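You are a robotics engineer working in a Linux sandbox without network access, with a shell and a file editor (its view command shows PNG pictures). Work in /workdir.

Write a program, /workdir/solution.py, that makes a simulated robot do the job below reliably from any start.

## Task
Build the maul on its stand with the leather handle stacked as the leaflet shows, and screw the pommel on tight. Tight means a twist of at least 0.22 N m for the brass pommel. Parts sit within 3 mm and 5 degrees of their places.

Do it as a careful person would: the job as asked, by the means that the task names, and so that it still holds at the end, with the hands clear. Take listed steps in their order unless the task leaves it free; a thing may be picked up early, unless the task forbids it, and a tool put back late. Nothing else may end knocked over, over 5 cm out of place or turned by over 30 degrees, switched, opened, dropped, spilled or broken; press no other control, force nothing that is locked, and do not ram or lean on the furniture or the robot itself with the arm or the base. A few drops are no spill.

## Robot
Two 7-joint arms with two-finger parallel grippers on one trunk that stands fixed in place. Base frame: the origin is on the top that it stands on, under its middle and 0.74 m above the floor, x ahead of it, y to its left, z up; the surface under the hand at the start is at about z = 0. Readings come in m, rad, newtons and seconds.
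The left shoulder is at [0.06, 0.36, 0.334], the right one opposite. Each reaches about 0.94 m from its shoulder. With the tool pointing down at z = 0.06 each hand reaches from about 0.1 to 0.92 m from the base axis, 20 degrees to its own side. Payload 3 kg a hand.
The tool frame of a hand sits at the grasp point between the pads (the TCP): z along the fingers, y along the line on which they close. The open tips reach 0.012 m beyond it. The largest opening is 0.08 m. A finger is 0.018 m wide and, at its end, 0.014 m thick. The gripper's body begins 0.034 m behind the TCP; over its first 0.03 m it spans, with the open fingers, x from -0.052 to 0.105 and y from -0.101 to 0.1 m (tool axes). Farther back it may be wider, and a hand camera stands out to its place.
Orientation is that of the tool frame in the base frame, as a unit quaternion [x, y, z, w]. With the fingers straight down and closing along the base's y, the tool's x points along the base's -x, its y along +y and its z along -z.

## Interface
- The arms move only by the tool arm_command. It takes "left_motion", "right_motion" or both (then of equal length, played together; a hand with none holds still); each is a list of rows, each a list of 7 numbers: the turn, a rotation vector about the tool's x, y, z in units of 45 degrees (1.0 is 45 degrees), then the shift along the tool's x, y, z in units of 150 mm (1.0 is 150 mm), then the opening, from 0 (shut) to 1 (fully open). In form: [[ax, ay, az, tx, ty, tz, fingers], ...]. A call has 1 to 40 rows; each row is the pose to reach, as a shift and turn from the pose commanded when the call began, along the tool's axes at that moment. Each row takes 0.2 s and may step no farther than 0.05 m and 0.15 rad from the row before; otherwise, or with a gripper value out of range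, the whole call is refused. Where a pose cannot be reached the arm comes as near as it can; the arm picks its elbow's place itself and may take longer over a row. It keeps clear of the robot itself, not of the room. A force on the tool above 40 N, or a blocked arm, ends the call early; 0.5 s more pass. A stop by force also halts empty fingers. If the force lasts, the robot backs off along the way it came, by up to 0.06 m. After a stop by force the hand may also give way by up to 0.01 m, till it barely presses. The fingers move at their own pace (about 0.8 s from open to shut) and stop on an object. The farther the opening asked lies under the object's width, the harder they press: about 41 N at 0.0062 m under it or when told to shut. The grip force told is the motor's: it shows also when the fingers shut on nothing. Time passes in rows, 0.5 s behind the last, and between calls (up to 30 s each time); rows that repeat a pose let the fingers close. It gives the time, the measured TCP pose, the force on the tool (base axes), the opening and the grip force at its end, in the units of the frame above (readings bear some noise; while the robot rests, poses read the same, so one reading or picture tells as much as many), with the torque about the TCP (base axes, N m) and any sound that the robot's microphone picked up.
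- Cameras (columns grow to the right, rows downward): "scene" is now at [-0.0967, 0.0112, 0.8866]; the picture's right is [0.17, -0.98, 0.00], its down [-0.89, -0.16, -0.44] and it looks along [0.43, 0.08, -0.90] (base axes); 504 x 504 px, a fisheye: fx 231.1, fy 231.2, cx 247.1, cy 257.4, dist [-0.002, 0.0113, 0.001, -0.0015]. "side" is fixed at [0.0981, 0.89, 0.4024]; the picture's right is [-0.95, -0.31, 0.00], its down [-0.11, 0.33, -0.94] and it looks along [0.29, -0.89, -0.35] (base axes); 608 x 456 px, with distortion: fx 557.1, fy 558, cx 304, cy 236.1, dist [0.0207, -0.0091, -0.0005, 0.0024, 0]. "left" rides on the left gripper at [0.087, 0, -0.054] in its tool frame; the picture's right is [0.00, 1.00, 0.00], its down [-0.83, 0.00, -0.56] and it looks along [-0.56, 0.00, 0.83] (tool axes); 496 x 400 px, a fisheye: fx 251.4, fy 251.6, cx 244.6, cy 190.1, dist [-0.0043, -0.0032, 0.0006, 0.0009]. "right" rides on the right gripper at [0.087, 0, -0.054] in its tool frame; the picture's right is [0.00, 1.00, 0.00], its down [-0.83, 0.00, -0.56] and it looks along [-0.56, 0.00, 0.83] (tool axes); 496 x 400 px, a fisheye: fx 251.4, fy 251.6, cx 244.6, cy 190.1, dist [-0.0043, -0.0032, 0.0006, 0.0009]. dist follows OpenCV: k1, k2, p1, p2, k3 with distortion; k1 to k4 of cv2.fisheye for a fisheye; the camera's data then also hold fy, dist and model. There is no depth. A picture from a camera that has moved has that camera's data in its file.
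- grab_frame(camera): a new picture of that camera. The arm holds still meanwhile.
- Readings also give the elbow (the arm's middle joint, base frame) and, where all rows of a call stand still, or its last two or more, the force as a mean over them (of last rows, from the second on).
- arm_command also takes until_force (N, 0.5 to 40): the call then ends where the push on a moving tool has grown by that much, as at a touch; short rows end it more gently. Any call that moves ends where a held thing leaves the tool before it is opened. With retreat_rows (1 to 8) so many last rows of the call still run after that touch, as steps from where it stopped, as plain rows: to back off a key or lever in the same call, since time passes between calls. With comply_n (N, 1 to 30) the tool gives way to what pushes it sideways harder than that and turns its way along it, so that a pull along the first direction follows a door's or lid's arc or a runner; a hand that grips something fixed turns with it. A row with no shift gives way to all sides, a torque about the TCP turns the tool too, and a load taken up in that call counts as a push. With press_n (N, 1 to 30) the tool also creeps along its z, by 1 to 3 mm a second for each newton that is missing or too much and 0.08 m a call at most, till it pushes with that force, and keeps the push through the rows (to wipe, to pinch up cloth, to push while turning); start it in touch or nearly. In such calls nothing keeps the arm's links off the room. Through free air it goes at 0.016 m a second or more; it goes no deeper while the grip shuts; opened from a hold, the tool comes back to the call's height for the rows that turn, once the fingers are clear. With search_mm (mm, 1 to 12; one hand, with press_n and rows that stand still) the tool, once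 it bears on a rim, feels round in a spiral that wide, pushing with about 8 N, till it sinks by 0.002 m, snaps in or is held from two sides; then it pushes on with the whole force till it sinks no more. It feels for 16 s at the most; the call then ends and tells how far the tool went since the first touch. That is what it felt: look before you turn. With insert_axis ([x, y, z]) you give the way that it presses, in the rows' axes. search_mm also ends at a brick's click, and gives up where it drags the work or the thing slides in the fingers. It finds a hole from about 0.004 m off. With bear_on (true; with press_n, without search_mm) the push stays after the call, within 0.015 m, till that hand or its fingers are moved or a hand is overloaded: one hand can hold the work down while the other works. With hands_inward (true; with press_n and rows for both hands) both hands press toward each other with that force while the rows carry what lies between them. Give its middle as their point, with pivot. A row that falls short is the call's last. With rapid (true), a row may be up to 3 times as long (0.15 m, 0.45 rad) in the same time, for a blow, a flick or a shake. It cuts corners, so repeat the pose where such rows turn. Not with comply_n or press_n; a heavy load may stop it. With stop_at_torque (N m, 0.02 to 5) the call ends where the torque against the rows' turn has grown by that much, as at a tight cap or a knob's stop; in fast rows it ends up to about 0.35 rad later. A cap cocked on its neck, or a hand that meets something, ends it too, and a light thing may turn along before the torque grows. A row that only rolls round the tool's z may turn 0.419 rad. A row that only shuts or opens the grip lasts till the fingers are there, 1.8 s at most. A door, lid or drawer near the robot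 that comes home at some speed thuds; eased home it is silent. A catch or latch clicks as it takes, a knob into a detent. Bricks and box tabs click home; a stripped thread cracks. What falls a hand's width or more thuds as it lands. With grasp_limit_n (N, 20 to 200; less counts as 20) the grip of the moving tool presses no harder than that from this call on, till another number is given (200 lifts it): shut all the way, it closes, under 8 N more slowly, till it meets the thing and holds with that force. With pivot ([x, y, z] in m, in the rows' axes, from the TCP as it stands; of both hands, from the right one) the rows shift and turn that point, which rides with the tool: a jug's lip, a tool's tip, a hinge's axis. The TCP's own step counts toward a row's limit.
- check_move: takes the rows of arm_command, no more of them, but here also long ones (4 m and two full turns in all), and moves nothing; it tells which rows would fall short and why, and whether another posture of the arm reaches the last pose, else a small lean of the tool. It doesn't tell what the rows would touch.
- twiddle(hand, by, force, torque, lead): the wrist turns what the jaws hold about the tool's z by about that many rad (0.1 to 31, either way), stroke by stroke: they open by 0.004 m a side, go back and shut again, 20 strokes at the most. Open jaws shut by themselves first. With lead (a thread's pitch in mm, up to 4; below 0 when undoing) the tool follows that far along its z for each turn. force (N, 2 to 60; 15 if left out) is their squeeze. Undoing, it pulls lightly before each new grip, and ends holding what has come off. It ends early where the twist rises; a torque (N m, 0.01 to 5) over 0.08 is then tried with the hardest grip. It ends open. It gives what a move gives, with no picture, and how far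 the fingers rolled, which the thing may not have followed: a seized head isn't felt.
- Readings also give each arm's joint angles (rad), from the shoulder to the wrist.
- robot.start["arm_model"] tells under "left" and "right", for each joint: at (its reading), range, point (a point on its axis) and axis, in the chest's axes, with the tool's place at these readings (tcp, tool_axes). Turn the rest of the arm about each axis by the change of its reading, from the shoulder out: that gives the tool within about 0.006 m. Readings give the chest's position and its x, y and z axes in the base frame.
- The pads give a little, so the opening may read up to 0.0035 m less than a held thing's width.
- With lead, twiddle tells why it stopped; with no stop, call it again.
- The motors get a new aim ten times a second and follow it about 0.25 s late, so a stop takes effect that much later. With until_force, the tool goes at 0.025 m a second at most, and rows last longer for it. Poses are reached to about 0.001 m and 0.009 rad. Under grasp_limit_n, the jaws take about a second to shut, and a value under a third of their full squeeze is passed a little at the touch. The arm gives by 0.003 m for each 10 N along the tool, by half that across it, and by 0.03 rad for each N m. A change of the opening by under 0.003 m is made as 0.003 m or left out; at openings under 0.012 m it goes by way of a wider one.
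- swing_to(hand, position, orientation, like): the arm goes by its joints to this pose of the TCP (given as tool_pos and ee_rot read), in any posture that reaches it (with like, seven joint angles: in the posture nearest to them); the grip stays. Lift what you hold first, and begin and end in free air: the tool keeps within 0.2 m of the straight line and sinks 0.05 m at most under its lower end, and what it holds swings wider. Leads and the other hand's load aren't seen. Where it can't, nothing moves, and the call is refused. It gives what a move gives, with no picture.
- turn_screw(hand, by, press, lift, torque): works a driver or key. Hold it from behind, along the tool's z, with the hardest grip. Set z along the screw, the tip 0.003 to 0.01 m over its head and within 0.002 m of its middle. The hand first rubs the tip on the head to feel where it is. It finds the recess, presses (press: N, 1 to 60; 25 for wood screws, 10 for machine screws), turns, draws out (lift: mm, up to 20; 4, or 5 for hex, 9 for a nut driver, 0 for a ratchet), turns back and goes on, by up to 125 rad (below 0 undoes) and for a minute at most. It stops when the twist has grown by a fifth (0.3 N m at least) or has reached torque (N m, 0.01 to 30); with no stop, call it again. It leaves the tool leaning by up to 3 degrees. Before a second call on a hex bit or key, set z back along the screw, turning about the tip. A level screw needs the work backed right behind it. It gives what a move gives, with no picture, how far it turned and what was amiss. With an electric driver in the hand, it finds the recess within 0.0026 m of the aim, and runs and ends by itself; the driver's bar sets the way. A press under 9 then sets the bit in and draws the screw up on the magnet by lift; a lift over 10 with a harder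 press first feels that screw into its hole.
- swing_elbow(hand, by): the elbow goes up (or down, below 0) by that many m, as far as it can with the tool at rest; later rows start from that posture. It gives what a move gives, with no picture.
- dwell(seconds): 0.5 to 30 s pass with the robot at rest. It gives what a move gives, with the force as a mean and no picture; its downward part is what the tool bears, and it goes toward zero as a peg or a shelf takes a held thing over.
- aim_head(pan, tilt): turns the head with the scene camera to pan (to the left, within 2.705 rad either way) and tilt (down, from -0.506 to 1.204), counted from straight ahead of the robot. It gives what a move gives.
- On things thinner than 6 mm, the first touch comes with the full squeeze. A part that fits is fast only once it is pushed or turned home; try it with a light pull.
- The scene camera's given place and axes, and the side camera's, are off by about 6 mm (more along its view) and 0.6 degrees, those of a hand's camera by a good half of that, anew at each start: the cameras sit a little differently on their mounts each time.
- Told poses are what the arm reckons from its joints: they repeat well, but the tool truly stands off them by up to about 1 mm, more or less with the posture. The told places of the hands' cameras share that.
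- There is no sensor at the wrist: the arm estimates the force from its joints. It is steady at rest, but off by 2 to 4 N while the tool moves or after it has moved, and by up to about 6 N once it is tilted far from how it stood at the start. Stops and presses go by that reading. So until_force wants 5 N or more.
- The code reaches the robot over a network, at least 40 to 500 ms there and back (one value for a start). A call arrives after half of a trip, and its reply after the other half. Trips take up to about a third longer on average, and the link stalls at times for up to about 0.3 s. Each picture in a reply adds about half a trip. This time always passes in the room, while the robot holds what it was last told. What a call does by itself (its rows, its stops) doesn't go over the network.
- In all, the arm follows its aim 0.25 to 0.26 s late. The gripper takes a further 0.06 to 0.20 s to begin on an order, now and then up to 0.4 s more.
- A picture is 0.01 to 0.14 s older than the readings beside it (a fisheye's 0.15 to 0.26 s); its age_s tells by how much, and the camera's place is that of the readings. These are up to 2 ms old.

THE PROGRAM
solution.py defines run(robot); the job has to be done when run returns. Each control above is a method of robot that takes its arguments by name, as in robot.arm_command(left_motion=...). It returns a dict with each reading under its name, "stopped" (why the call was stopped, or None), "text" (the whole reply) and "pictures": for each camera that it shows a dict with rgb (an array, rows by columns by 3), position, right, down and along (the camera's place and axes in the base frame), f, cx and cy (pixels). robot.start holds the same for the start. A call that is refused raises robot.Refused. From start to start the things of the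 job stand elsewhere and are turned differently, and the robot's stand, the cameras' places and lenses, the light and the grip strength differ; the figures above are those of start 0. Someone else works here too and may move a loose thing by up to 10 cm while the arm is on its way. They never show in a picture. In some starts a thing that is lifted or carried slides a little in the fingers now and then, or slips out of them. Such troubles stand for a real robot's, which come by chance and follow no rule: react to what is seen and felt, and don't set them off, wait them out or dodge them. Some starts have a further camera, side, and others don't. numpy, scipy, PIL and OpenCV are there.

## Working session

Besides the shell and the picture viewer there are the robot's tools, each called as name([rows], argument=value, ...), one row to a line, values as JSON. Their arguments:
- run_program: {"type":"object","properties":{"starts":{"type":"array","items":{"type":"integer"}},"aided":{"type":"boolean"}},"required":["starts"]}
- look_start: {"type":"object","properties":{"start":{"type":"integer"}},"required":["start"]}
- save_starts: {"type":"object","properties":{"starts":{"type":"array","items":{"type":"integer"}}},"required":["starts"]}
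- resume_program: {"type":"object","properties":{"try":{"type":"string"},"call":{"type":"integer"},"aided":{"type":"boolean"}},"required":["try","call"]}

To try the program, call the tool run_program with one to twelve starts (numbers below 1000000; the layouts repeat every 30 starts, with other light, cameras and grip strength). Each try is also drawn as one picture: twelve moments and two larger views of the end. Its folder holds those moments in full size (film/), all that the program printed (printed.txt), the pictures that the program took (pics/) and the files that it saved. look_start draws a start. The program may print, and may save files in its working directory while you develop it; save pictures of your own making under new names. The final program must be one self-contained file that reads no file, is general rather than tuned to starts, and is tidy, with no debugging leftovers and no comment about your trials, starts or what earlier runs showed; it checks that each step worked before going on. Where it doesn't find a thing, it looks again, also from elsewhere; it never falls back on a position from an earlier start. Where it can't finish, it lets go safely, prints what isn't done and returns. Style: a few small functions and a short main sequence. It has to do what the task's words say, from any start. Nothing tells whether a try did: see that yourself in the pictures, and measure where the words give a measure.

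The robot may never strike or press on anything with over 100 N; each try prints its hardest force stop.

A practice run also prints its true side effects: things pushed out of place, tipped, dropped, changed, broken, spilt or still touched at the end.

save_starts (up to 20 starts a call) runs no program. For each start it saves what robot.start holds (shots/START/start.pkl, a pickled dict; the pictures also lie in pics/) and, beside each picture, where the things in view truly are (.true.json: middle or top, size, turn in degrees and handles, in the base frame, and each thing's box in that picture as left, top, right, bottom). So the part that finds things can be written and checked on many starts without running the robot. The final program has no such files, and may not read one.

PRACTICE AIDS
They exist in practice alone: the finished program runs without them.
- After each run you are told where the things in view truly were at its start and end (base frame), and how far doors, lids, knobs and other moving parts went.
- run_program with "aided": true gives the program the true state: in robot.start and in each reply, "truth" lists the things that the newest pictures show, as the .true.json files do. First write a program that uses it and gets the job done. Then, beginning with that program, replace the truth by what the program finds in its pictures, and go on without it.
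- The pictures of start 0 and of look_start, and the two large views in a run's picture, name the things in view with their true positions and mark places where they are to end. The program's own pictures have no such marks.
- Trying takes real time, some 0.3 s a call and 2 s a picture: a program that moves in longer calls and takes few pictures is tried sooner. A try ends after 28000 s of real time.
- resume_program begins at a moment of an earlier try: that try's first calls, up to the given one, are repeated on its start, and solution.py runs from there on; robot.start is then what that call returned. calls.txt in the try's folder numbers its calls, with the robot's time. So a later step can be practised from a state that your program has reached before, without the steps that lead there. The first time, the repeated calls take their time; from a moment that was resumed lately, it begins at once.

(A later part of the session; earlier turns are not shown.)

```bash
cd /workdir && wc -l src/*.py && ls runs | tail -20
```

```text
   65 src/a_head.py
   56 src/b_view.py
  275 src/c_arm.py
   42 src/d_room.py
  104 src/e_fit.py
  164 src/f_find.py
  127 src/g_shop.py
  192 src/h_hold.py
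  151 src/i_build.py
   45 src/z_main.py
 1221 total
019_start16
019_start2
019_start21
019_start3
019_start4
019_start5
020_start3
020_start33
020_start63
020_start93
021_start0
022_start0
023_start10
023_start14
023_start17
023_start19
023_start23
023_start24
023_start5
023_start8
```

```bash
cd /workdir && cat src/a_head.py src/b_view.py src/c_arm.py
```

```text
"""Build the maul on its stand as the leaflet shows, and screw the pommel on tight."""
from copy import copy
from dataclasses import dataclass, field, replace
from itertools import permutations

import cv2
import numpy as np
from scipy.sparse.csgraph import dijkstra
from scipy.spatial.transform import Rotation

UP = np.array([0.0, 0.0, 1.0])
RANDOM = np.random.default_rng(0)


class Trouble(Exception):
    """A step did not work out."""


class Blocked(Trouble):
    """An arm cannot go this way."""


def turn(axis, angle):
    """Rotation matrices about x, y or z (0, 1, 2)."""
    c, s = np.cos(angle), np.sin(angle)
    i, j = (axis + 1) % 3, (axis + 2) % 3
    R = np.zeros(np.shape(angle) + (3, 3))
    R[..., axis, axis], R[..., i, i], R[..., j, j], R[..., j, i], R[..., i, j] = 1, c, c, s, -s
    return R


def tool(yaw, lean=0.0):
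    """Fingers down, the camera looking toward yaw; lean swings the fingers back under the camera."""
    return turn(2, yaw) @ turn(1, np.pi + np.asarray(lean))


def wrap(angle, period=2 * np.pi):
    return (angle + period / 2) % period - period / 2


def norm(v):
    return np.linalg.norm(v, axis=-1)


def unit(v):
    return v / (norm(v)[..., None] + 1e-12)


def apply(R, v):
    return np.einsum('...ij,...j->...i', R, v)


def angle_between(A, B):
    return np.arccos((((A * B).sum((-1, -2)) - 1) / 2).clip(-1, 1))


def pairs(a, b):
    """All pairs of the entries of a and b, as two arrays."""
    i, j = np.indices((len(a), len(b))).reshape(2, -1)
    return np.asarray(a)[i], np.asarray(b)[j]


def balls(a, b, count, radius):
    """A row of balls (x, y, z, radius) from a to b."""
    return np.c_[np.linspace(a, b, count), np.full(count, radius)]


# ---------------------------------------------------------------- pictures

class View:
    """A fisheye picture, with the balls (x, y, z, radius) that hide parts of the scene in it."""

    def __init__(self, picture, screens=np.zeros((0, 4))):
        self.picture, self.screens, self.p, self.mat = picture, screens, np.array(picture['position']), None
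        self.R = Rotation.from_matrix(np.array([picture['right'], picture['down'], picture['along']]).T).as_matrix()
        self.fine = cv2.GaussianBlur(cv2.resize(picture['rgb'].astype(np.float32), None, fx=3, fy=3, interpolation=cv2.INTER_CUBIC), None, 1.8)

    def mounted(self, mount):
        """The same picture, its camera shifted and turned in the camera's own axes."""
        view = copy(self)
        view.p, view.R = self.p + self.R @ mount[:3], self.R @ Rotation.from_rotvec(mount[3:]).as_matrix()
        return view

    def behind(self, screens):
        view = copy(self)
        view.screens = np.r_[self.screens, screens]
        return view

    def project(self, points):
        c, d = self.picture, (points - self.p) @ self.R
        radius = np.hypot(d[..., 0], d[..., 1]) + 1e-12
        angle = np.arctan2(radius, d[..., 2])
        scale = angle * np.polyval([*c['dist'][::-1], 1], angle.clip(0, 1.4) ** 2) / radius
        return d[..., :2] * scale[..., None] * (c['f'], c['fy']) + (c['cx'], c['cy'])

    def shows(self, points):
        """Whether points fall in the picture, clear of its dark corners, of the gripper's body and of the screens."""
        (u, v), (height, width, _) = np.moveaxis(self.project(points), -1, 0), self.picture['rgb'].shape
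        seen = np.hypot(u - self.picture['cx'], v - self.picture['cy']) < 0.97 * self.picture['f']
        seen &= (abs(u - width / 2) < width / 2 - 3) & (v > 3) & (v < 0.85 * height)
        rays, ranges = unit(points - self.p), norm(points - self.p)
        for *centre, radius in self.screens:
            depth = rays @ (centre - self.p)
            seen &= (depth < 0) | (depth > ranges) | (norm(centre - self.p) ** 2 - depth ** 2 > radius ** 2)
        return seen

    def sample(self, pixels):
        """Colours at pixels."""
        flat = (3 * pixels + 1).astype(np.float32).reshape(-1, 2)
        grid = np.zeros((len(flat) // 512 + 1, 512, 2), np.float32)
        grid.reshape(-1, 2)[:len(flat)] = flat
        found = cv2.remap(self.fine, grid, None, cv2.INTER_LINEAR, borderMode=cv2.BORDER_REPLICATE)
        return found.reshape(-1, 3)[:len(flat)].reshape(*pixels.shape[:-1], 3)

    def colours(self, points):
        return self.sample(self.project(points))


def plane(xs, ys, z):
    """A level grid of points, x along its rows."""
    return np.stack([*np.meshgrid(xs, ys, indexing='ij'), np.full((len(xs), len(ys)), z)], -1)


# ---------------------------------------------------------------- arms

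UPPER, FORE, ELBOW, WRIST, HAND = 0.316, 0.384, 0.0825, 0.088, 0.207
LINKS = [(0, balls((0, -.07, 0), (0, .07, 0), 3, .062)),
         (1, balls((0, 0, .08), (0, 0, .24), 3, .065)),
         (3, np.r_[balls((0, -.055, 0), (0, .055, 0), 2, .06), balls((-ELBOW, 0, .07), (-ELBOW, 0, .17), 3, .06)]),
         (4, np.r_[balls((0, .07, -.15), (0, .075, 0), 4, .045), balls((0, 0, 0), (0, .03, 0), 2, .055)])]
GRIPPER = np.r_[balls((0, 0, -.24), (0, 0, -.125), 4, .05),
                balls((0, -.075, -.075), (0, .075, -.075), 5, .033),
                balls((0, -.085, -.052), (0, .085, -.052), 9, .02),
                [[.087, 0, -.056, .02], [.055, 0, -.07, .012], [-.046, 0, -.049, .007]]]
TRUNK = [(x, y, radius, top) for y in (-.36, .36) for x, radius, top in
         ((.06, .078, .04), (.06, .066, .11), (.06, .06, .34), (-.02, .095, .11))] + [(-.04, 0, .05, 1.0)]
# The rack's posts, its upper shelves and its contents, as boxes from the bench's far left corner.
RACK = np.array([[(-.48, .018, -1), (-.435, 1, 2)], [(-.07, .018, -1), (0, 1, 2)], [(-.48, .018, .21), (0, 1, 2)], [(-.48, .1, -1), (0, 1, 2)]])
CAMERA, SIGHT = np.array([0.087, 0, -0.054]), np.array([-0.42, 0, 0.907])
YAWS = np.radians(np.arange(-180, 180, 15))
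EASY = np.array([0.0, -0.1, 0.0, 2.1, 0.0, 1.1, 0.0])


def fingers(opening):
    """The two fingers as balls in the tool frame."""
    one = np.array([[-.004, .007, .005, .007], [.004, .007, .005, .007], [0, .011, -.007, .01], [0, .016, -.022, .012]])
    one[:, 1] += opening / 2
    return np.r_[one, one * (1, -1, 1, 1)]


def placed(shape, p, R):
    """Balls given in the frame (p, R), in the base frame."""
    centres = p[..., None, :] + shape[:, :3] @ np.swapaxes(R, -1, -2)
    return np.concatenate([centres, np.broadcast_to(shape[:, 3:], centres.shape[:-1] + (1,))], -1)


def post_gap(body, posts):
    """Least distance from balls to upright cylinders (x, y, radius, top)."""
    posts = np.reshape(posts, (-1, 4))
    side = norm(body[..., None, :2] - posts[:, :2]) - posts[:, 2]
    over = body[..., None, 2] - posts[:, 3]
    gap = np.hypot(side.clip(0), over.clip(0)) + np.maximum(side, over).clip(None, 0) - body[..., None, 3]
    return gap.min((-1, -2), initial=1.0)


def ball_gap(a, b):
    return (norm(a[..., :, None, :3] - b[..., None, :, :3]) - a[..., :, None, 3] - b[..., None, :, 3]).min((-1, -2))


@dataclass
class Room:
    """The bench's edges (walls behind and to the right, a rack to the left) and the leaflet's foot."""
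    far: float
    right: float
    left: float
    leaflet: np.ndarray
    leaflet_yaw: float

    def gap(self, body):
        x, y, z, r = np.moveaxis(body, -1, 0)
        deep, wide, _ = np.moveaxis((body[..., :3] - self.leaflet) @ turn(2, self.leaflet_yaw), -1, 0)
        sheet = np.maximum(0.43 * z - 0.9 * deep, z - 0.285)
        sheet = np.hypot(sheet.clip(0), (abs(wide) - 0.215).clip(0))
        corner = body[..., :3] - (self.far, self.left, 0)
        rack = [norm(np.maximum(low - corner, corner - high).clip(0)) for low, high in RACK]
        return (np.minimum.reduce([self.far - x, y - self.right, sheet, *rack]) - r).min(-1)

    def holds(self, points, margin=0.015):
        """Whether points lie over the open bench."""
        spots = points[..., None, [0, 1, 2, 2]] * (1, 1, 0, 0)
        edge = np.minimum(points[..., 0] + 0.04, self.left - points[..., 1])
        return np.minimum.reduce([self.gap(spots), post_gap(spots, TRUNK), edge]) > margin

    def hides(self, eye, points):
        """Whether the leaflet stands between an eye and the points."""
        eye, points = [(v - self.leaflet) @ turn(2, self.leaflet_yaw) for v in (eye, points)]
        near, far = eye @ (-0.9, 0, 0.43), points @ (-0.9, 0, 0.43)
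        crossing = eye + (points - eye) * (near / (near - far))[..., None]
        return (near * far < 0) & (abs(crossing[..., 1]) < 0.215) & (crossing[..., 2] < 0.285)

    def grid(self, z, middle=(0, 0), reach=1.0):
        """Points over the bench at a height, within reach of a middle."""
        low, high = np.maximum(np.subtract(middle, reach), (-0.04, self.right)), np.minimum(np.add(middle, reach), (self.far, self.left))
        return plane(np.arange(low[0], high[0], CELL), np.arange(low[1], high[1], CELL), z)


class Arm:
    """One arm: its readings, its kinematics and its moves."""

    def __init__(self, shop, side):
        model = shop.readings['arm_model'][side]
        self.shop, self.side = shop, side
        self.shoulder = np.add(model['point'][0], shop.readings['chest position'])
        self.limits = np.array(model['range']).T
        self.sign = np.where(np.arange(7) % 2, 1.0, np.sign(model['axis'][0][2]))
        self.opening, self.held, self.mount, self.trail = 0.08, None, np.zeros(6), []
        postures = self.postures(self.shoulder * (1, 0.9, 1) + (0.37, 0, 0.09), tool(0.0, 0.3))
        self.rest = postures[np.nanargmin(norm(postures - EASY))]

    p = property(lambda self: np.array(self.read('tool_pos')))
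    R = property(lambda self: Rotation.from_quat(self.read('ee_rot')).as_matrix())
    q = property(lambda self: np.array(self.read('joint angles')))
    load = property(lambda self: self.held.balls() if self.held else np.zeros((0, 4)))
    other = property(lambda self: self.shop.left if self.side == 'right' else self.shop.right)

    def read(self, name):
        return self.shop.readings[f'{self.side}_{name}']

    def frames(self, q):
        """Place and axes of each link; the last is the tool."""
        steps = [(0, 0, 0), (0, 0, 0), (0, 0, UPPER), (ELBOW, 0, 0), (-ELBOW, 0, FORE), (0, 0, 0), (-WRIST, 0, HAND)]
        p, R, out = self.shoulder, np.eye(3), []
        for k, step in enumerate(steps):
            p, R = p + R @ np.array(step, float), R @ turn(1 if k % 2 else 2, q[..., k] * self.sign[k])
            out.append((np.broadcast_to(p, R.shape[:-1]), R))
        return out

    def body(self, q, hand=None):
        frames = self.frames(q)
        hand = np.r_[fingers(self.read('width')), self.load] if hand is None else hand
        shapes = LINKS + [(6, np.r_[GRIPPER, hand])]
        return np.concatenate([placed(shape, *frames[k]) for k, shape in shapes], -2)

    def postures(self, p, R):
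        """Joint angles for each tool pose, over a sweep of the last joint; NaN where there are none."""
        u7 = np.linspace(*self.limits[:, 6], 48) * self.sign[6]
        R6 = R[..., None, :, :] @ turn(2, -u7)
        v = apply(np.swapaxes(R6, -1, -2), (p - self.shoulder)[..., None, :]) - (-WRIST, 0, HAND)
        a, b = np.hypot(UPPER, ELBOW), np.hypot(FORE, ELBOW)
        with np.errstate(invalid='ignore'):
            u4 = np.arccos((norm(v) ** 2 - a * a - b * b) / (2 * a * b)) + np.arcsin(ELBOW / a) + np.arcsin(ELBOW / b)
            v4 = turn(1, -u4) @ np.array([ELBOW, 0, UPPER]) + (-ELBOW, 0, FORE)
            bend = np.arccos(v4[..., 2] / np.hypot(v[..., 0], v[..., 2]))
        out = []
        for wrist in (1, -1):
            u6 = wrap(wrist * bend - np.arctan2(v[..., 0], v[..., 2]) - 1.3) + 1.3
            w = apply(turn(1, u6), v)
            u5 = wrap(np.arctan2(0, v4[..., 0]) - np.arctan2(w[..., 1], w[..., 0]))
            M = R6 @ turn(1, -u6) @ turn(2, -u5) @ turn(1, -u4)
            for s in (1, -1):
                u1, u3 = np.arctan2(s * M[..., 1, 2], s * M[..., 0, 2]), np.arctan2(s * M[..., 2, 1], -s * M[..., 2, 0])
                u2 = s * np.arccos(M[..., 2, 2].clip(-1, 1))
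                out.append(np.stack([u1, u2, u3, u4, u5, u6, u7 + 0 * u1], -1) * self.sign)
        q = np.concatenate(out, -2)
        q[~((self.slack(q) > 0.04) & (abs(q[..., 4]) < 2.2) & (q[..., 3] > 0.55))] = np.nan
        return q

    def slack(self, q):
        return np.minimum(q - self.limits[0], self.limits[1] - q).min(-1)

    def clearance(self, q, posts, other, hand=None):
        """Room to spare (m) from the furniture, the robot itself and the given things."""
        body = self.body(q, hand)
        return np.minimum.reduce([
            self.shop.room.gap(body[..., 3:, :]) - 0.012,
            (body[..., 2] - body[..., 3]).min(-1),
            post_gap(body[..., 6:, :], TRUNK) - 0.039,
            ball_gap(body[..., :6, :], body[..., 11:, :]) - 0.015,
            ball_gap(body[..., 3:, :], self.other.body(other)) - 0.02,
            post_gap(body[..., 6:, :], posts) - 0.004])

    def choose(self, p, R, shifts=(), posts=None, hand=None, cost=0.0, least=0.0):
        """Rank tool poses by how well the arm holds them, also when shifted: (cost, index, posture)."""
        posts = self.shop.posts() if posts is None else posts
        q = np.array([self.postures(p + shift, R) for shift in [0.0, *shifts]])
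        index, sweep = np.nonzero(~np.isnan(q).any((0, -1)))
        q = q[:, index, sweep]
        cost = (np.broadcast_to(cost, len(R))[index] + (q[0] - EASY) ** 2 @ (.1, .1, .25, .05, .25, .1, .06)
                + 6 * (0.3 - self.slack(q).min(0)).clip(0) + 0.1 * abs(q[0] - self.q).max(-1)
                + 10 * (abs(q - q[0]).max((0, -1)) - 0.5).clip(0) + self.shop.unrest * RANDOM.random(len(R))[index])
        ranked, order = [], np.argsort(cost)
        for batch in np.array_split(order, len(order) // 150 + 1):
            if len(batch) == 0 or len(ranked) > 20 and cost[batch[0]] > sorted(c for c, _, _ in ranked)[10]:
                break
            spare = self.clearance(q[:, batch], posts, self.other.rest, hand).min(0)
            ranked += [(cost[k] + 60 * max(0.02 - s, 0), index[k], q[0, k]) for k, s in zip(batch, spare) if s > least]
        return sorted(ranked, key=lambda choice: choice[0])

    def passable(self, a, b, posts, margin):
        """Whether the straight swing between two postures is clear and stays near the tool's line."""
        path = np.linspace(a, b, int(abs(a - b).max() / 0.03) + 3)
        tcp = self.frames(path)[-1][0]
        if norm(tcp - np.linspace(tcp[0], tcp[-1], len(tcp))).max() > 0.15:
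            return False
        spare = self.clearance(path, posts, self.other.q)
        wanted = [min(spare[end], 0.004) - 0.002 + 10 * margin * norm(tcp - tcp[end]) for end in (0, -1)]
        return (spare >= np.min(wanted, 0).clip(None, margin)).all() and tcp[:, 2].min() > min(tcp[0, 2], tcp[-1, 2]) - 0.03

    def route(self, goal, margin):
        """Postures to swing through to the goal, by a lazily checked road map; none if there is no way."""
        start, posts = self.q, self.shop.posts()
        if self.passable(start, goal, posts, margin):
            return [goal]
        nodes = start + RANDOM.beta(0.7, 0.7, (700, 1)) * (goal - start)
        nodes += RANDOM.random((700, 1)) ** 3 * (self.rest - nodes) + RANDOM.normal(0, 0.45, nodes.shape) * RANDOM.random((700, 1))
        nodes = np.r_[[self.rest, *self.trail[-8:]], nodes[self.slack(nodes) > 0.05]]
        nodes = np.r_[[start, goal], nodes[self.clearance(nodes, posts, self.other.q) > margin][:220]]
        length, clear = norm(nodes[:, None] - nodes) ** 2 + 0.6, set()
        for _ in range(300):
            before, path = dijkstra(length, indices=1, return_predecessors=True)[1], [0]
            while before[path[-1]] >= 0:
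                path.append(before[path[-1]])
            if path[-1] != 1:
                break
            for a, b in zip(path, path[1:]):
                if (a, b) not in clear and not self.passable(nodes[a], nodes[b], posts, margin):
                    length[a, b] = length[b, a] = 0
                    break
                clear.add((a, b))
            else:
                way = [start]
                for here, then in zip(nodes[path[1:-1]], nodes[path[2:]]):
                    way += [] if self.passable(way[-1], then, posts, margin) else [here]
                return way[1:] + [goal]
        return []

    def swing(self, goal):
        if norm(self.body(self.q) - self.body(goal)).max() < 0.01:
            return
        way = self.route(goal, 0.016) or self.route(goal, 0.008) or self.route(goal, 0.002)
        if not way:
            raise Blocked(f'no free way for the {self.side} arm')
        for q in way:
            p, R = self.frames(q)[-1]
            self.trail.append(q)
            self.shop.call('swing_to', hand=self.side, position=p.tolist(), like=q.tolist(),
                           orientation=Rotation.from_matrix(R).as_quat().tolist())
            if norm(self.body(self.q) - self.body(q)).max() > 0.06:
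                raise Blocked(f'the {self.side} arm stopped on its way')

    def take_up(self, choices):
        """Swing to the first of the ranked choices that can be reached; gives its index."""
        self.other.swing(self.other.rest)
        for _, index, q in choices[:1] + choices[3:30:9]:
            try:
                self.swing(q)
                return index
            except Blocked as trouble:
                print(trouble)
        raise Trouble(f'the {self.side} arm cannot get there')

    def move(self, p, R=None, step=0.025, **options):
        """Straight to a pose nearby; tells whether the tool got there."""
        R = self.R if R is None else R
        shift, spin = self.R.T @ (p - self.p), Rotation.from_matrix(self.R.T @ R).as_rotvec()
        count = int(np.clip(np.ceil(max(norm(shift) / step, norm(spin) / 0.12)), 1, 39))
        parts = [*np.arange(1, count + 1) / count, 1.0]
        rows = [np.r_[k * spin / (np.pi / 4), k * shift / 0.15, self.opening / 0.08].tolist() for k in parts]
        self.shop.call('arm_command', **{f'{self.side}_motion': rows}, **options)
        return norm(self.p - p) < 0.003 and angle_between(self.R, R) < 0.05

    def reach(self, p, R=None, **options):
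        if not self.move(p, R, **options):
            raise Trouble(f'the {self.side} hand fell short')

    def grip(self, opening):
        """Open or shut the fingers; gives the opening they come to."""
        self.opening, self.held = opening, None
        self.shop.call('arm_command', **{f'{self.side}_motion': [[0.0] * 6 + [opening / 0.08]]})
        return self.read('width')

    def look(self):
        hand = placed(fingers(self.read('width') + 0.002) * (1, 1, 1, 1.2), self.p, self.R)
        picture = self.shop.robot.grab_frame(camera=self.side)['pictures'][self.side]
        view = View(picture, np.r_[hand, self.body(self.q)[:6], self.other.body(self.other.q)]).mounted(self.mount)
        bench = self.shop.room.grid(0.0)[::5, ::5]
        view.mat = mat_colour(view.colours(bench[view.behind(placed(self.load, self.p, self.R)).shows(bench)]))
        return view

    def look_at(self, point, distance, wish=None):
        """Bring the camera to that distance from a point, near a wished yaw and lean, and take a picture."""
        yaws, leans = pairs(YAWS, (-0.15, 0.0, 0.25, 0.5, 0.75) if wish else (0.25, 0.45, 0.65))
        cost = 4 * wrap(yaws - wish[0]) ** 2 + 12 * (leans - wish[1]) ** 2 if wish else 0.0
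        R = tool(yaws, leans)
        self.take_up(self.choose(point - R @ (CAMERA + distance * SIGHT), R, cost=cost))
        return self.look()
```

```bash
cd /workdir && cat src/d_room.py src/e_fit.py src/f_find.py
```

```text
def hue(rgb):
    """Red over green and blue over green, in logs: the same in light and shade."""
    log = np.log(rgb.clip(0) + 4)
    return log[..., ::2] - log[..., 1:2]


def mat_colour(rgb):
    """The colour of the bench's green mat among the given colours."""
    rgb = rgb.reshape(-1, 3)
    greenness = -hue(rgb).max(-1) - 0.5 * hue(rgb).sum(-1)
    return np.median(rgb[greenness > np.percentile(greenness, 92) - 0.12], 0)


def find_room(robot):
    """The bench's edges and the leaflet's foot, from the head's picture; the head is turned till it sees the bench."""
    view, grid = View(robot.start['pictures']['scene']), plane(np.arange(0.0, 0.95, 0.004), np.arange(-0.95, 0.95, 0.004), 0.0)
    for pan in (0.0, 0.3, -0.3, 0.0):
        rgb = view.colours(grid)
        green = mat_colour(rgb[:175, 100:-100])
        tint = hue(rgb) - hue(green)
        mat = cv2.morphologyEx((norm(tint) < 0.13).astype(np.uint8), cv2.MORPH_OPEN, np.ones((5, 5)))
        xs, ys = grid[mat.sum(1) > 30, 0, 0], grid[0, mat.sum(0) > 20, 1]
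        if len(xs) > 100 and len(ys) > 200:
            paper = (rgb[..., 2] > 1.3 * green[2]) & (tint[..., 0] > 0.13) & (tint[..., 1] > -0.12)
            return Room(xs.max(), ys.min(), ys.max(), *find_leaflet(grid, paper.astype(np.float32) - mat))
        robot.aim_head(pan=pan, tilt=1.1)
        view = View(robot.grab_frame(camera='scene')['pictures']['scene'])
    raise Trouble('the bench is not in view')


def find_leaflet(grid, paper):
    """The middle and the yaw of the straight edge where the mat gives way to paper."""
    best = (-1.0,)
    for yaw in np.radians(np.arange(-24, 25, 2)):
        spun = (grid - (0.5, 0, 0)) @ turn(2, -yaw) + (0.5, 0, 0)
        cells = ((spun - grid[0, 0]) / 0.004)[..., 1::-1].astype(np.float32)
        strip = cv2.blur(cv2.remap(paper, cells, None, cv2.INTER_LINEAR), (105, 3))
        foot = (np.roll(strip, -2, 0) - np.roll(strip, 2, 0)) * (abs(grid[..., 0] - 0.5) < 0.16) * (abs(grid[..., 1]) < 0.4)
        best = max(best, (foot.max(), yaw, *spun.reshape(-1, 3)[foot.argmax()]))
    return np.array(best[2:]), best[1]


# ---------------------------------------------------------------- fitting shapes to pictures

def circle(angles):
    return np.stack([np.cos(angles), np.sin(angles), 0 * angles], -1)


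def outline(shape, eye):
    """Points and directions of the edges that an eye sees on prisms (radius, bottom, top, sides) along z."""
    points, along = [], []
    for radius, bottom, top, sides in shape:
        count = 48 if radius > 0.01 else 24
        angles = (np.arange(count) + 0.5) * 2 * np.pi / count
        facing = angles - wrap(angles, 2 * np.pi / sides) if sides else angles
        rim = circle(angles) * (radius / np.cos(angles - facing))[:, None]
        front = ((eye - rim) * circle(facing)).sum(-1) > 0
        for z, open_to_view in {bottom: eye[2] < bottom, top: eye[2] > top}.items():
            seen = front & (top > bottom) | open_to_view
            points.append(rim[seen] + z * UP)
            along.append(circle(facing[seen] + np.pi / 2))
        if not sides and norm(eye[:2]) > radius:
            grazing = np.arctan2(eye[1], eye[0]) + np.array([-1, 1]) * np.arccos(radius / norm(eye[:2]))
            heights = np.arange(bottom + 0.002, top - 0.001, 0.004)
            points.append((radius * circle(grazing) + heights[:, None, None] * UP).reshape(-1, 3))
            along.append(np.tile(UP, (2 * len(heights), 1)))
    points, along = np.concatenate(points), np.concatenate(along)
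    ray, seen = eye - points, np.ones(len(points), bool)
    nearest = -(points[:, :2] * ray[:, :2]).sum(-1) / (norm(ray[:, :2]) ** 2 + 1e-12)
    for radius, bottom, top, _ in shape:
        enter, leave = np.sort(([[bottom], [top]] - points[:, 2]) / (ray[:, 2] + 1e-12), 0).clip(0, 1)
        passing = points[:, :2] + nearest.clip(enter, leave)[:, None] * ray[:, :2]
        seen &= (leave - enter < 1e-4) | (norm(passing) > radius - 3e-4)
    return points[seen], along[seen]


def contour(view, shape, p, R):
    """The shape's visible edge points in its own frame, and the edges' normals in the picture."""
    points, along = outline(shape, R.T @ (view.p - p))
    seen = view.shows(p + points @ R.T)
    points, along = points[seen], along[seen]
    tangent = unit(view.project(p + (points + 1e-4 * along) @ R.T) - view.project(p + points @ R.T))
    return points, tangent[:, ::-1] * (1, -1)


def contrast(view, pixels, normals):
    """How strongly the colour changes across an edge, from 0 toward 1."""
    a, b = view.sample(pixels + 0.8 * normals), view.sample(pixels - 0.8 * normals)
    step = norm(a - b) / np.sqrt(norm(a + b) + 60)
    return step / (step + 1.2)


def matches(view, shape, p, R, reach):
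    """For each edge point: its normal, where the picture's edge lies along that, and how much it counts."""
    points, normals = contour(view, shape, p, R)
    pixels, offsets = view.project(p + points @ R.T), np.linspace(-reach, reach, 21)
    strength = contrast(view, pixels[:, None] + offsets[:, None] * normals[:, None], normals[:, None])
    before, middle, after = strength[:, :-2], strength[:, 1:-1], strength[:, 2:]
    merit = middle * (middle > before) * (middle >= after) * (1 - 0.5 * (offsets[1:-1] / reach) ** 2)
    best = np.arange(len(points)), merit.argmax(1)
    between = 0.5 * (after - before)[best] / (2 * middle - after - before)[best].clip(1e-6)
    offset = offsets[1:-1][best[1]] + between.clip(-0.5, 0.5) * reach / 10
    return points, normals, (pixels * normals).sum(-1) + offset, merit[best]


def misses(view, found, p, R):
    points, normals, targets, _ = found
    return (view.project(p + points @ R.T) * normals).sum(-1) - targets


def adjust(model, shape, spread, reaches=(4, 3, 2, 1.5, 1.5)):
    """Numbers x, each about as large as its spread, that lay the shape on the edges; model(x) gives views, p and R."""
    x = np.zeros(len(spread))
    for reach in reaches:
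        views, p, R = model(x * spread)
        found = [matches(view, shape, p, R, reach) for view in views]
        merit = np.concatenate([f[3] for f in found])

        def errors(x):
            views, p, R = model(x * spread)
            return np.concatenate([misses(view, f, p, R) for view, f in zip(views, found)])
        error, dx = errors(x), np.zeros(len(x))
        slope = np.array([errors(x + 0.01 * e) - error if s else 0 * error for e, s in zip(np.eye(len(x)), spread)]) * 100
        for _ in range(6):
            weight = merit / (1 + ((error + dx @ slope) / (0.3 * reach)) ** 2) * 2 / reach
            dx = -np.linalg.solve((slope * weight) @ slope.T + np.eye(len(x)), slope @ (weight * error) + x)
        x = x + dx
    return x * spread


def moved(p, R, x, axes=np.eye(3), pivot=0.0):
    """A pose shifted along the given axes, and turned about them at a pivot that lies that far up its z."""
    turned = Rotation.from_rotvec(axes @ x[3:6]).as_matrix() @ R
    return p + axes @ x[:3] + pivot * (R - turned)[:, 2], turned


def support(views, shape, p, R, shifts=np.zeros((1, 3))):
    """Mean contrast along the shape's edges, for each shift of it."""
    total, count = np.zeros(len(shifts)), 5
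    for view in views:
        points, normals = contour(view, shape, p, R)
        total += contrast(view, view.project(p + points @ R.T + shifts[:, None]), normals).sum(-1)
        count += len(points)
    return total / count


# ---------------------------------------------------------------- finding things

def ring(height):
    return [(0.0165, 0.0, height, 0), (0.0055, height, height, 0)]


# Colours against the mat's: hue and brightness, then their spreads.
COLOURS = {'mat': (0, 0, 0, .07, .07, .6), 'wood': (.33, -.16, .4, .045, .045, .5), 'blue': (-.03, .23, -.2, .08, .06, .5),
           'natural': (.46, -.2, .55, .04, .045, .45), 'tan': (.75, -.37, .1, .1, .16, .45), 'red': (1.2, .02, .2, .15, .08, .4),
           'turquoise': (-.66, .11, .08, .15, .06, .4), 'brass': (.41, -.62, .35, .06, .12, .6), 'black': (.24, .1, -.8, .07, .07, .25),
           'steel': (.18, .14, .45, .05, .04, .4), 'white': (.21, .045, .72, .04, .04, .3)}
# Each kind's colour and its prisms; one without height is a mere outline.
KINDS = {'stand': ('blue', [(0.0425, 0.025, 0.025, 0), (0.0225, 0.025, 0.025, 6)]),
         'rod': ('brass', [(0.022, 0.0, 0.009, 6), (0.005, 0.009, 0.205, 0), (0.004, 0.207, 0.207, 0)]),
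         'head': ('white', [(0.0275, 0.0, 0.069, 0), (0.0055, 0.07, 0.07, 0)]),
         'bolster': ('brass', [(0.021, 0.0, 0.0075, 0), (0.0055, 0.011, 0.011, 0)]),
         'pommel': ('brass', [(0.018, 0.0, 0.016, 0)]),
         'washer': ('steel', ring(0.003)),
         **{f'{colour} disc': (colour, ring(0.0118)) for colour in ('black', 'tan', 'natural')},
         **{f'{colour} spacer': (colour, ring(0.005)) for colour in ('turquoise', 'red')}}
# Height, inner and outer radius and least score of the colour patches unlike a disc's.
PATCHES = {'white': (0.07, 0.007, 0.025, 0.25), 'brass': (0.017, 0.0, 0.018, 0.15), 'blue': (0.018, 0.044, 0.056, 0.25)}
ROD_WIDTHS = {'shaft': 0.01, 'rim': 0.048, 'faces': 0.009}
BOARD, PEG, CELL = 0.009, 0.017, 0.002


@dataclass(eq=False)
class Thing:
    """Something on the bench: the middle of its underside, its axes and how well it was seen."""
    kind: str
    p: np.ndarray
    R: np.ndarray = field(default_factory=lambda: np.eye(3))
    score: float = 0.0
    extra: tuple = ()
    taken_by: str = 'shaft'

    colour = property(lambda self: KINDS[self.kind][0])
    shape = property(lambda self: [*KINDS[self.kind][1], *self.extra])
    radius = property(lambda self: self.shape[0][0])
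    width = property(lambda self: ROD_WIDTHS[self.taken_by] if self.kind == 'rod' else 2 * self.radius)
    height = property(lambda self: self.shape[-1][2])
    axis = property(lambda self: self.R[:, 2])
    tilt = property(lambda self: np.arccos(self.R[2, 2].clip(-1, 1)))
    top = property(lambda self: self.p + self.height * self.axis)
    lies = property(lambda self: self.tilt > 0.8)

    def balls(self):
        return np.concatenate([balls(self.p + low * self.axis, self.p + high * self.axis, 2 + int((high - low) / 0.015), radius)
                               for radius, low, high, _ in self.shape if high > low])

    def posts(self):
        x, y, z, radius = self.balls().T
        return np.c_[x, y, radius, z + radius * np.sin(self.tilt)]

    def within(self, p, R):
        """The thing, given in the base frame, in the frame (p, R)."""
        return replace(self, p=R.T @ (self.p - p), R=R.T @ self.R)

    def out_of(self, p, R):
        """The thing, given in the frame (p, R), in the base frame."""
        return replace(self, p=p + R @ self.p, R=R @ self.R)


def colour_gaps(view, rgb):
    """How far colours in a picture lie from each named one; glare counts as steel and as white."""
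    table = np.array(list(COLOURS.values()), np.float32)
    features = np.concatenate([hue(rgb) - hue(view.mat), np.log((rgb.max(-1, keepdims=True) + 4).clip(1) / (view.mat[1] + 4))], -1)
    gaps = sum(((features[..., k, None] - table[:, k]) / table[:, 3 + k]) ** 2 for k in range(3))
    return np.where((rgb.min(-1, keepdims=True) > 225) & np.isin(list(COLOURS), ('steel', 'white')), 0, gaps)


def colour_maps(views, room, grid):
    """For each colour, the share of the views that show it at the grid's points; and where any view sees."""
    votes, weights = np.zeros(grid.shape[:2] + (len(COLOURS),), np.float32), np.zeros(grid.shape[:2], np.float32)
    for view in views:
        seen = (unit(view.p - grid)[..., 2] > 0.5) & ~room.hides(view.p, grid)
        seen[seen] = view.shows(grid[seen])
        gaps = colour_gaps(view, view.colours(grid[seen]))
        weight = (view.p[2] / norm(view.p - grid[seen])) ** 4
        votes[seen] += weight[:, None] * (gaps <= gaps.min(-1, keepdims=True).clip(0, 16))
        weights[seen] += weight
    return dict(zip(COLOURS, np.moveaxis(votes, -1, 0) / (weights + 1e-6))), weights > 0


def sightings(views, room, colours, middle=(0, 0), reach=1.0):
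    """For each colour, its patches of a part's size with bare bench around them: (score, point), the best first."""
    cells = np.arange(-45, 46) * CELL
    radius, maps, found = np.hypot(*np.meshgrid(cells, cells)), {}, {}
    for colour in colours:
        z, inner, outer, least = PATCHES.get(colour, (0.017, 0.006, 0.016, 0.3))
        grid = room.grid(z, middle, reach)
        if z not in maps:
            maps[z] = *colour_maps(views, room, grid), room.holds(grid)
        shares, seen, allowed = maps[z]
        inside, around = (inner <= radius) & (radius < outer), abs(radius - 1.35 * outer - 0.005) < 0.004
        clutter = 0.5 + 0.5 * seen - shares['mat'] - shares['wood'] + shares[colour]
        score = cv2.filter2D(shares[colour], -1, inside / inside.sum()) - 0.6 * cv2.filter2D(clutter, -1, around / around.sum())
        score, found[colour] = cv2.GaussianBlur(score, None, 1) * allowed, []
        while score.max() > least and len(found[colour]) < 5:
            point = grid.reshape(-1, 3)[score.argmax()]
            found[colour].append((score.max(), point))
            score[norm(grid - point) < 1.9 * outer] = 0
    return found


def refine(views, thing, spread, axes=np.eye(3), pivot=0.0, reaches=(4, 3, 2, 1.5)):
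    """The thing, its pose adjusted to the pictures' edges within the given spreads of shift and turn."""
    x = adjust(lambda x: (views, *moved(thing.p, thing.R, x, axes, pivot)), thing.shape, np.array(spread), reaches)
    p, R = moved(thing.p, thing.R, x, axes, pivot)
    return replace(thing, p=p, R=R, score=support(views, thing.shape, p, R)[0])


def best_shift(views, thing, reach, step, axes=np.eye(3)):
    """The thing, shifted along the first two axes to where the pictures bear it out best."""
    steps = np.arange(-reach, reach + 1e-6, step)
    shifts = plane(steps, steps, 0.0).reshape(-1, 3) @ axes.T
    scores = support(views, thing.shape, thing.p, thing.R, shifts)
    return replace(thing, p=thing.p + shifts[scores.argmax()], score=scores.max())


def best(things):
    return max(things, key=lambda thing: thing.score)


def ranked(things):
    return sorted(things, key=lambda thing: -thing.score)


def fit_rod(views, rod):
    """The rod whose brass foot was seen near its place, standing or lying."""
    guesses = [replace(rod, p=np.r_[rod.p[:2], z], R=turn(2, yaw)) for z in (0.0, BOARD, RIM) for yaw in np.radians([0, 20, 40])]
    middle, across = np.r_[rod.p[:2], 0.023], np.linspace(-0.009, 0.009, 13)[:, None]
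    for tilt in np.radians([88, 95, 103, 111]):
        lying = [replace(rod, p=middle - 0.0045 * R[:, 2], R=R) for R in turn(2, np.radians(np.arange(0, 360, 3))) @ turn(1, tilt)]
        guesses += ranked(replace(g, score=support(views, g.shape[1:], g.p, g.R, across * g.R[:, 1]).max()) for g in lying)[:2]
    guesses = ranked(best_shift(views, guess, 0.012, 0.0015) for guess in guesses)
    return best(refine(views, guess, [.004, .004, .002, .05, .05, .2]) for guess in guesses[:5])


def fit_stand(views, stand):
    guesses = [replace(stand, p=np.r_[stand.p[:2], 0.0], R=turn(2, yaw)) for yaw in np.radians(np.arange(0, 60, 10))]
    return refine(views, best(best_shift(views, guess, 0.009, 0.0015) for guess in guesses), [.004, .004, 0, 0, 0, .1])


def fit_part(views, part):
    """A round part whose top was seen near its place: flat on the mat, a board or a peg, or leaning on an edge."""
    eye = views[0].p
    step = norm(eye - part.p) / 170

    def guess(R, lift):
        top = eye + (part.p - eye) * (eye[2] - lift - part.height * R[2, 2]) / (eye[2] - part.p[2])
        return best_shift(views, replace(part, p=top - part.height * R[:, 2], R=R), 8 * step, step)
    flat = best(refine(views, guess(np.eye(3), z), [.002, .002, .001, .01, .01, 0]) for z in (0.0, BOARD, PEG))
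    leaning = ranked(guess(turn(2, yaw) @ turn(1, tilt), part.radius * np.sin(tilt)) for yaw in YAWS[::3] for tilt in (0.28, 0.5))
    leaning = best(refine(views, guess, [.003, .003, .003, .15, .15, 0]) for guess in leaning[:4])
    return leaning if leaning.tilt > 0.0035 / part.radius and leaning.score > flat.score + 0.01 else flat


def fit(views, thing):
    """The thing as the nearest pictures show it, close to its given place."""
    views = sorted((view for view in views if view.shows(thing.p[None])[0]), key=lambda view: norm(view.p - thing.p))[:3]
    return {'rod': fit_rod, 'stand': fit_stand}.get(thing.kind, fit_part)(views, thing) if views else thing
```

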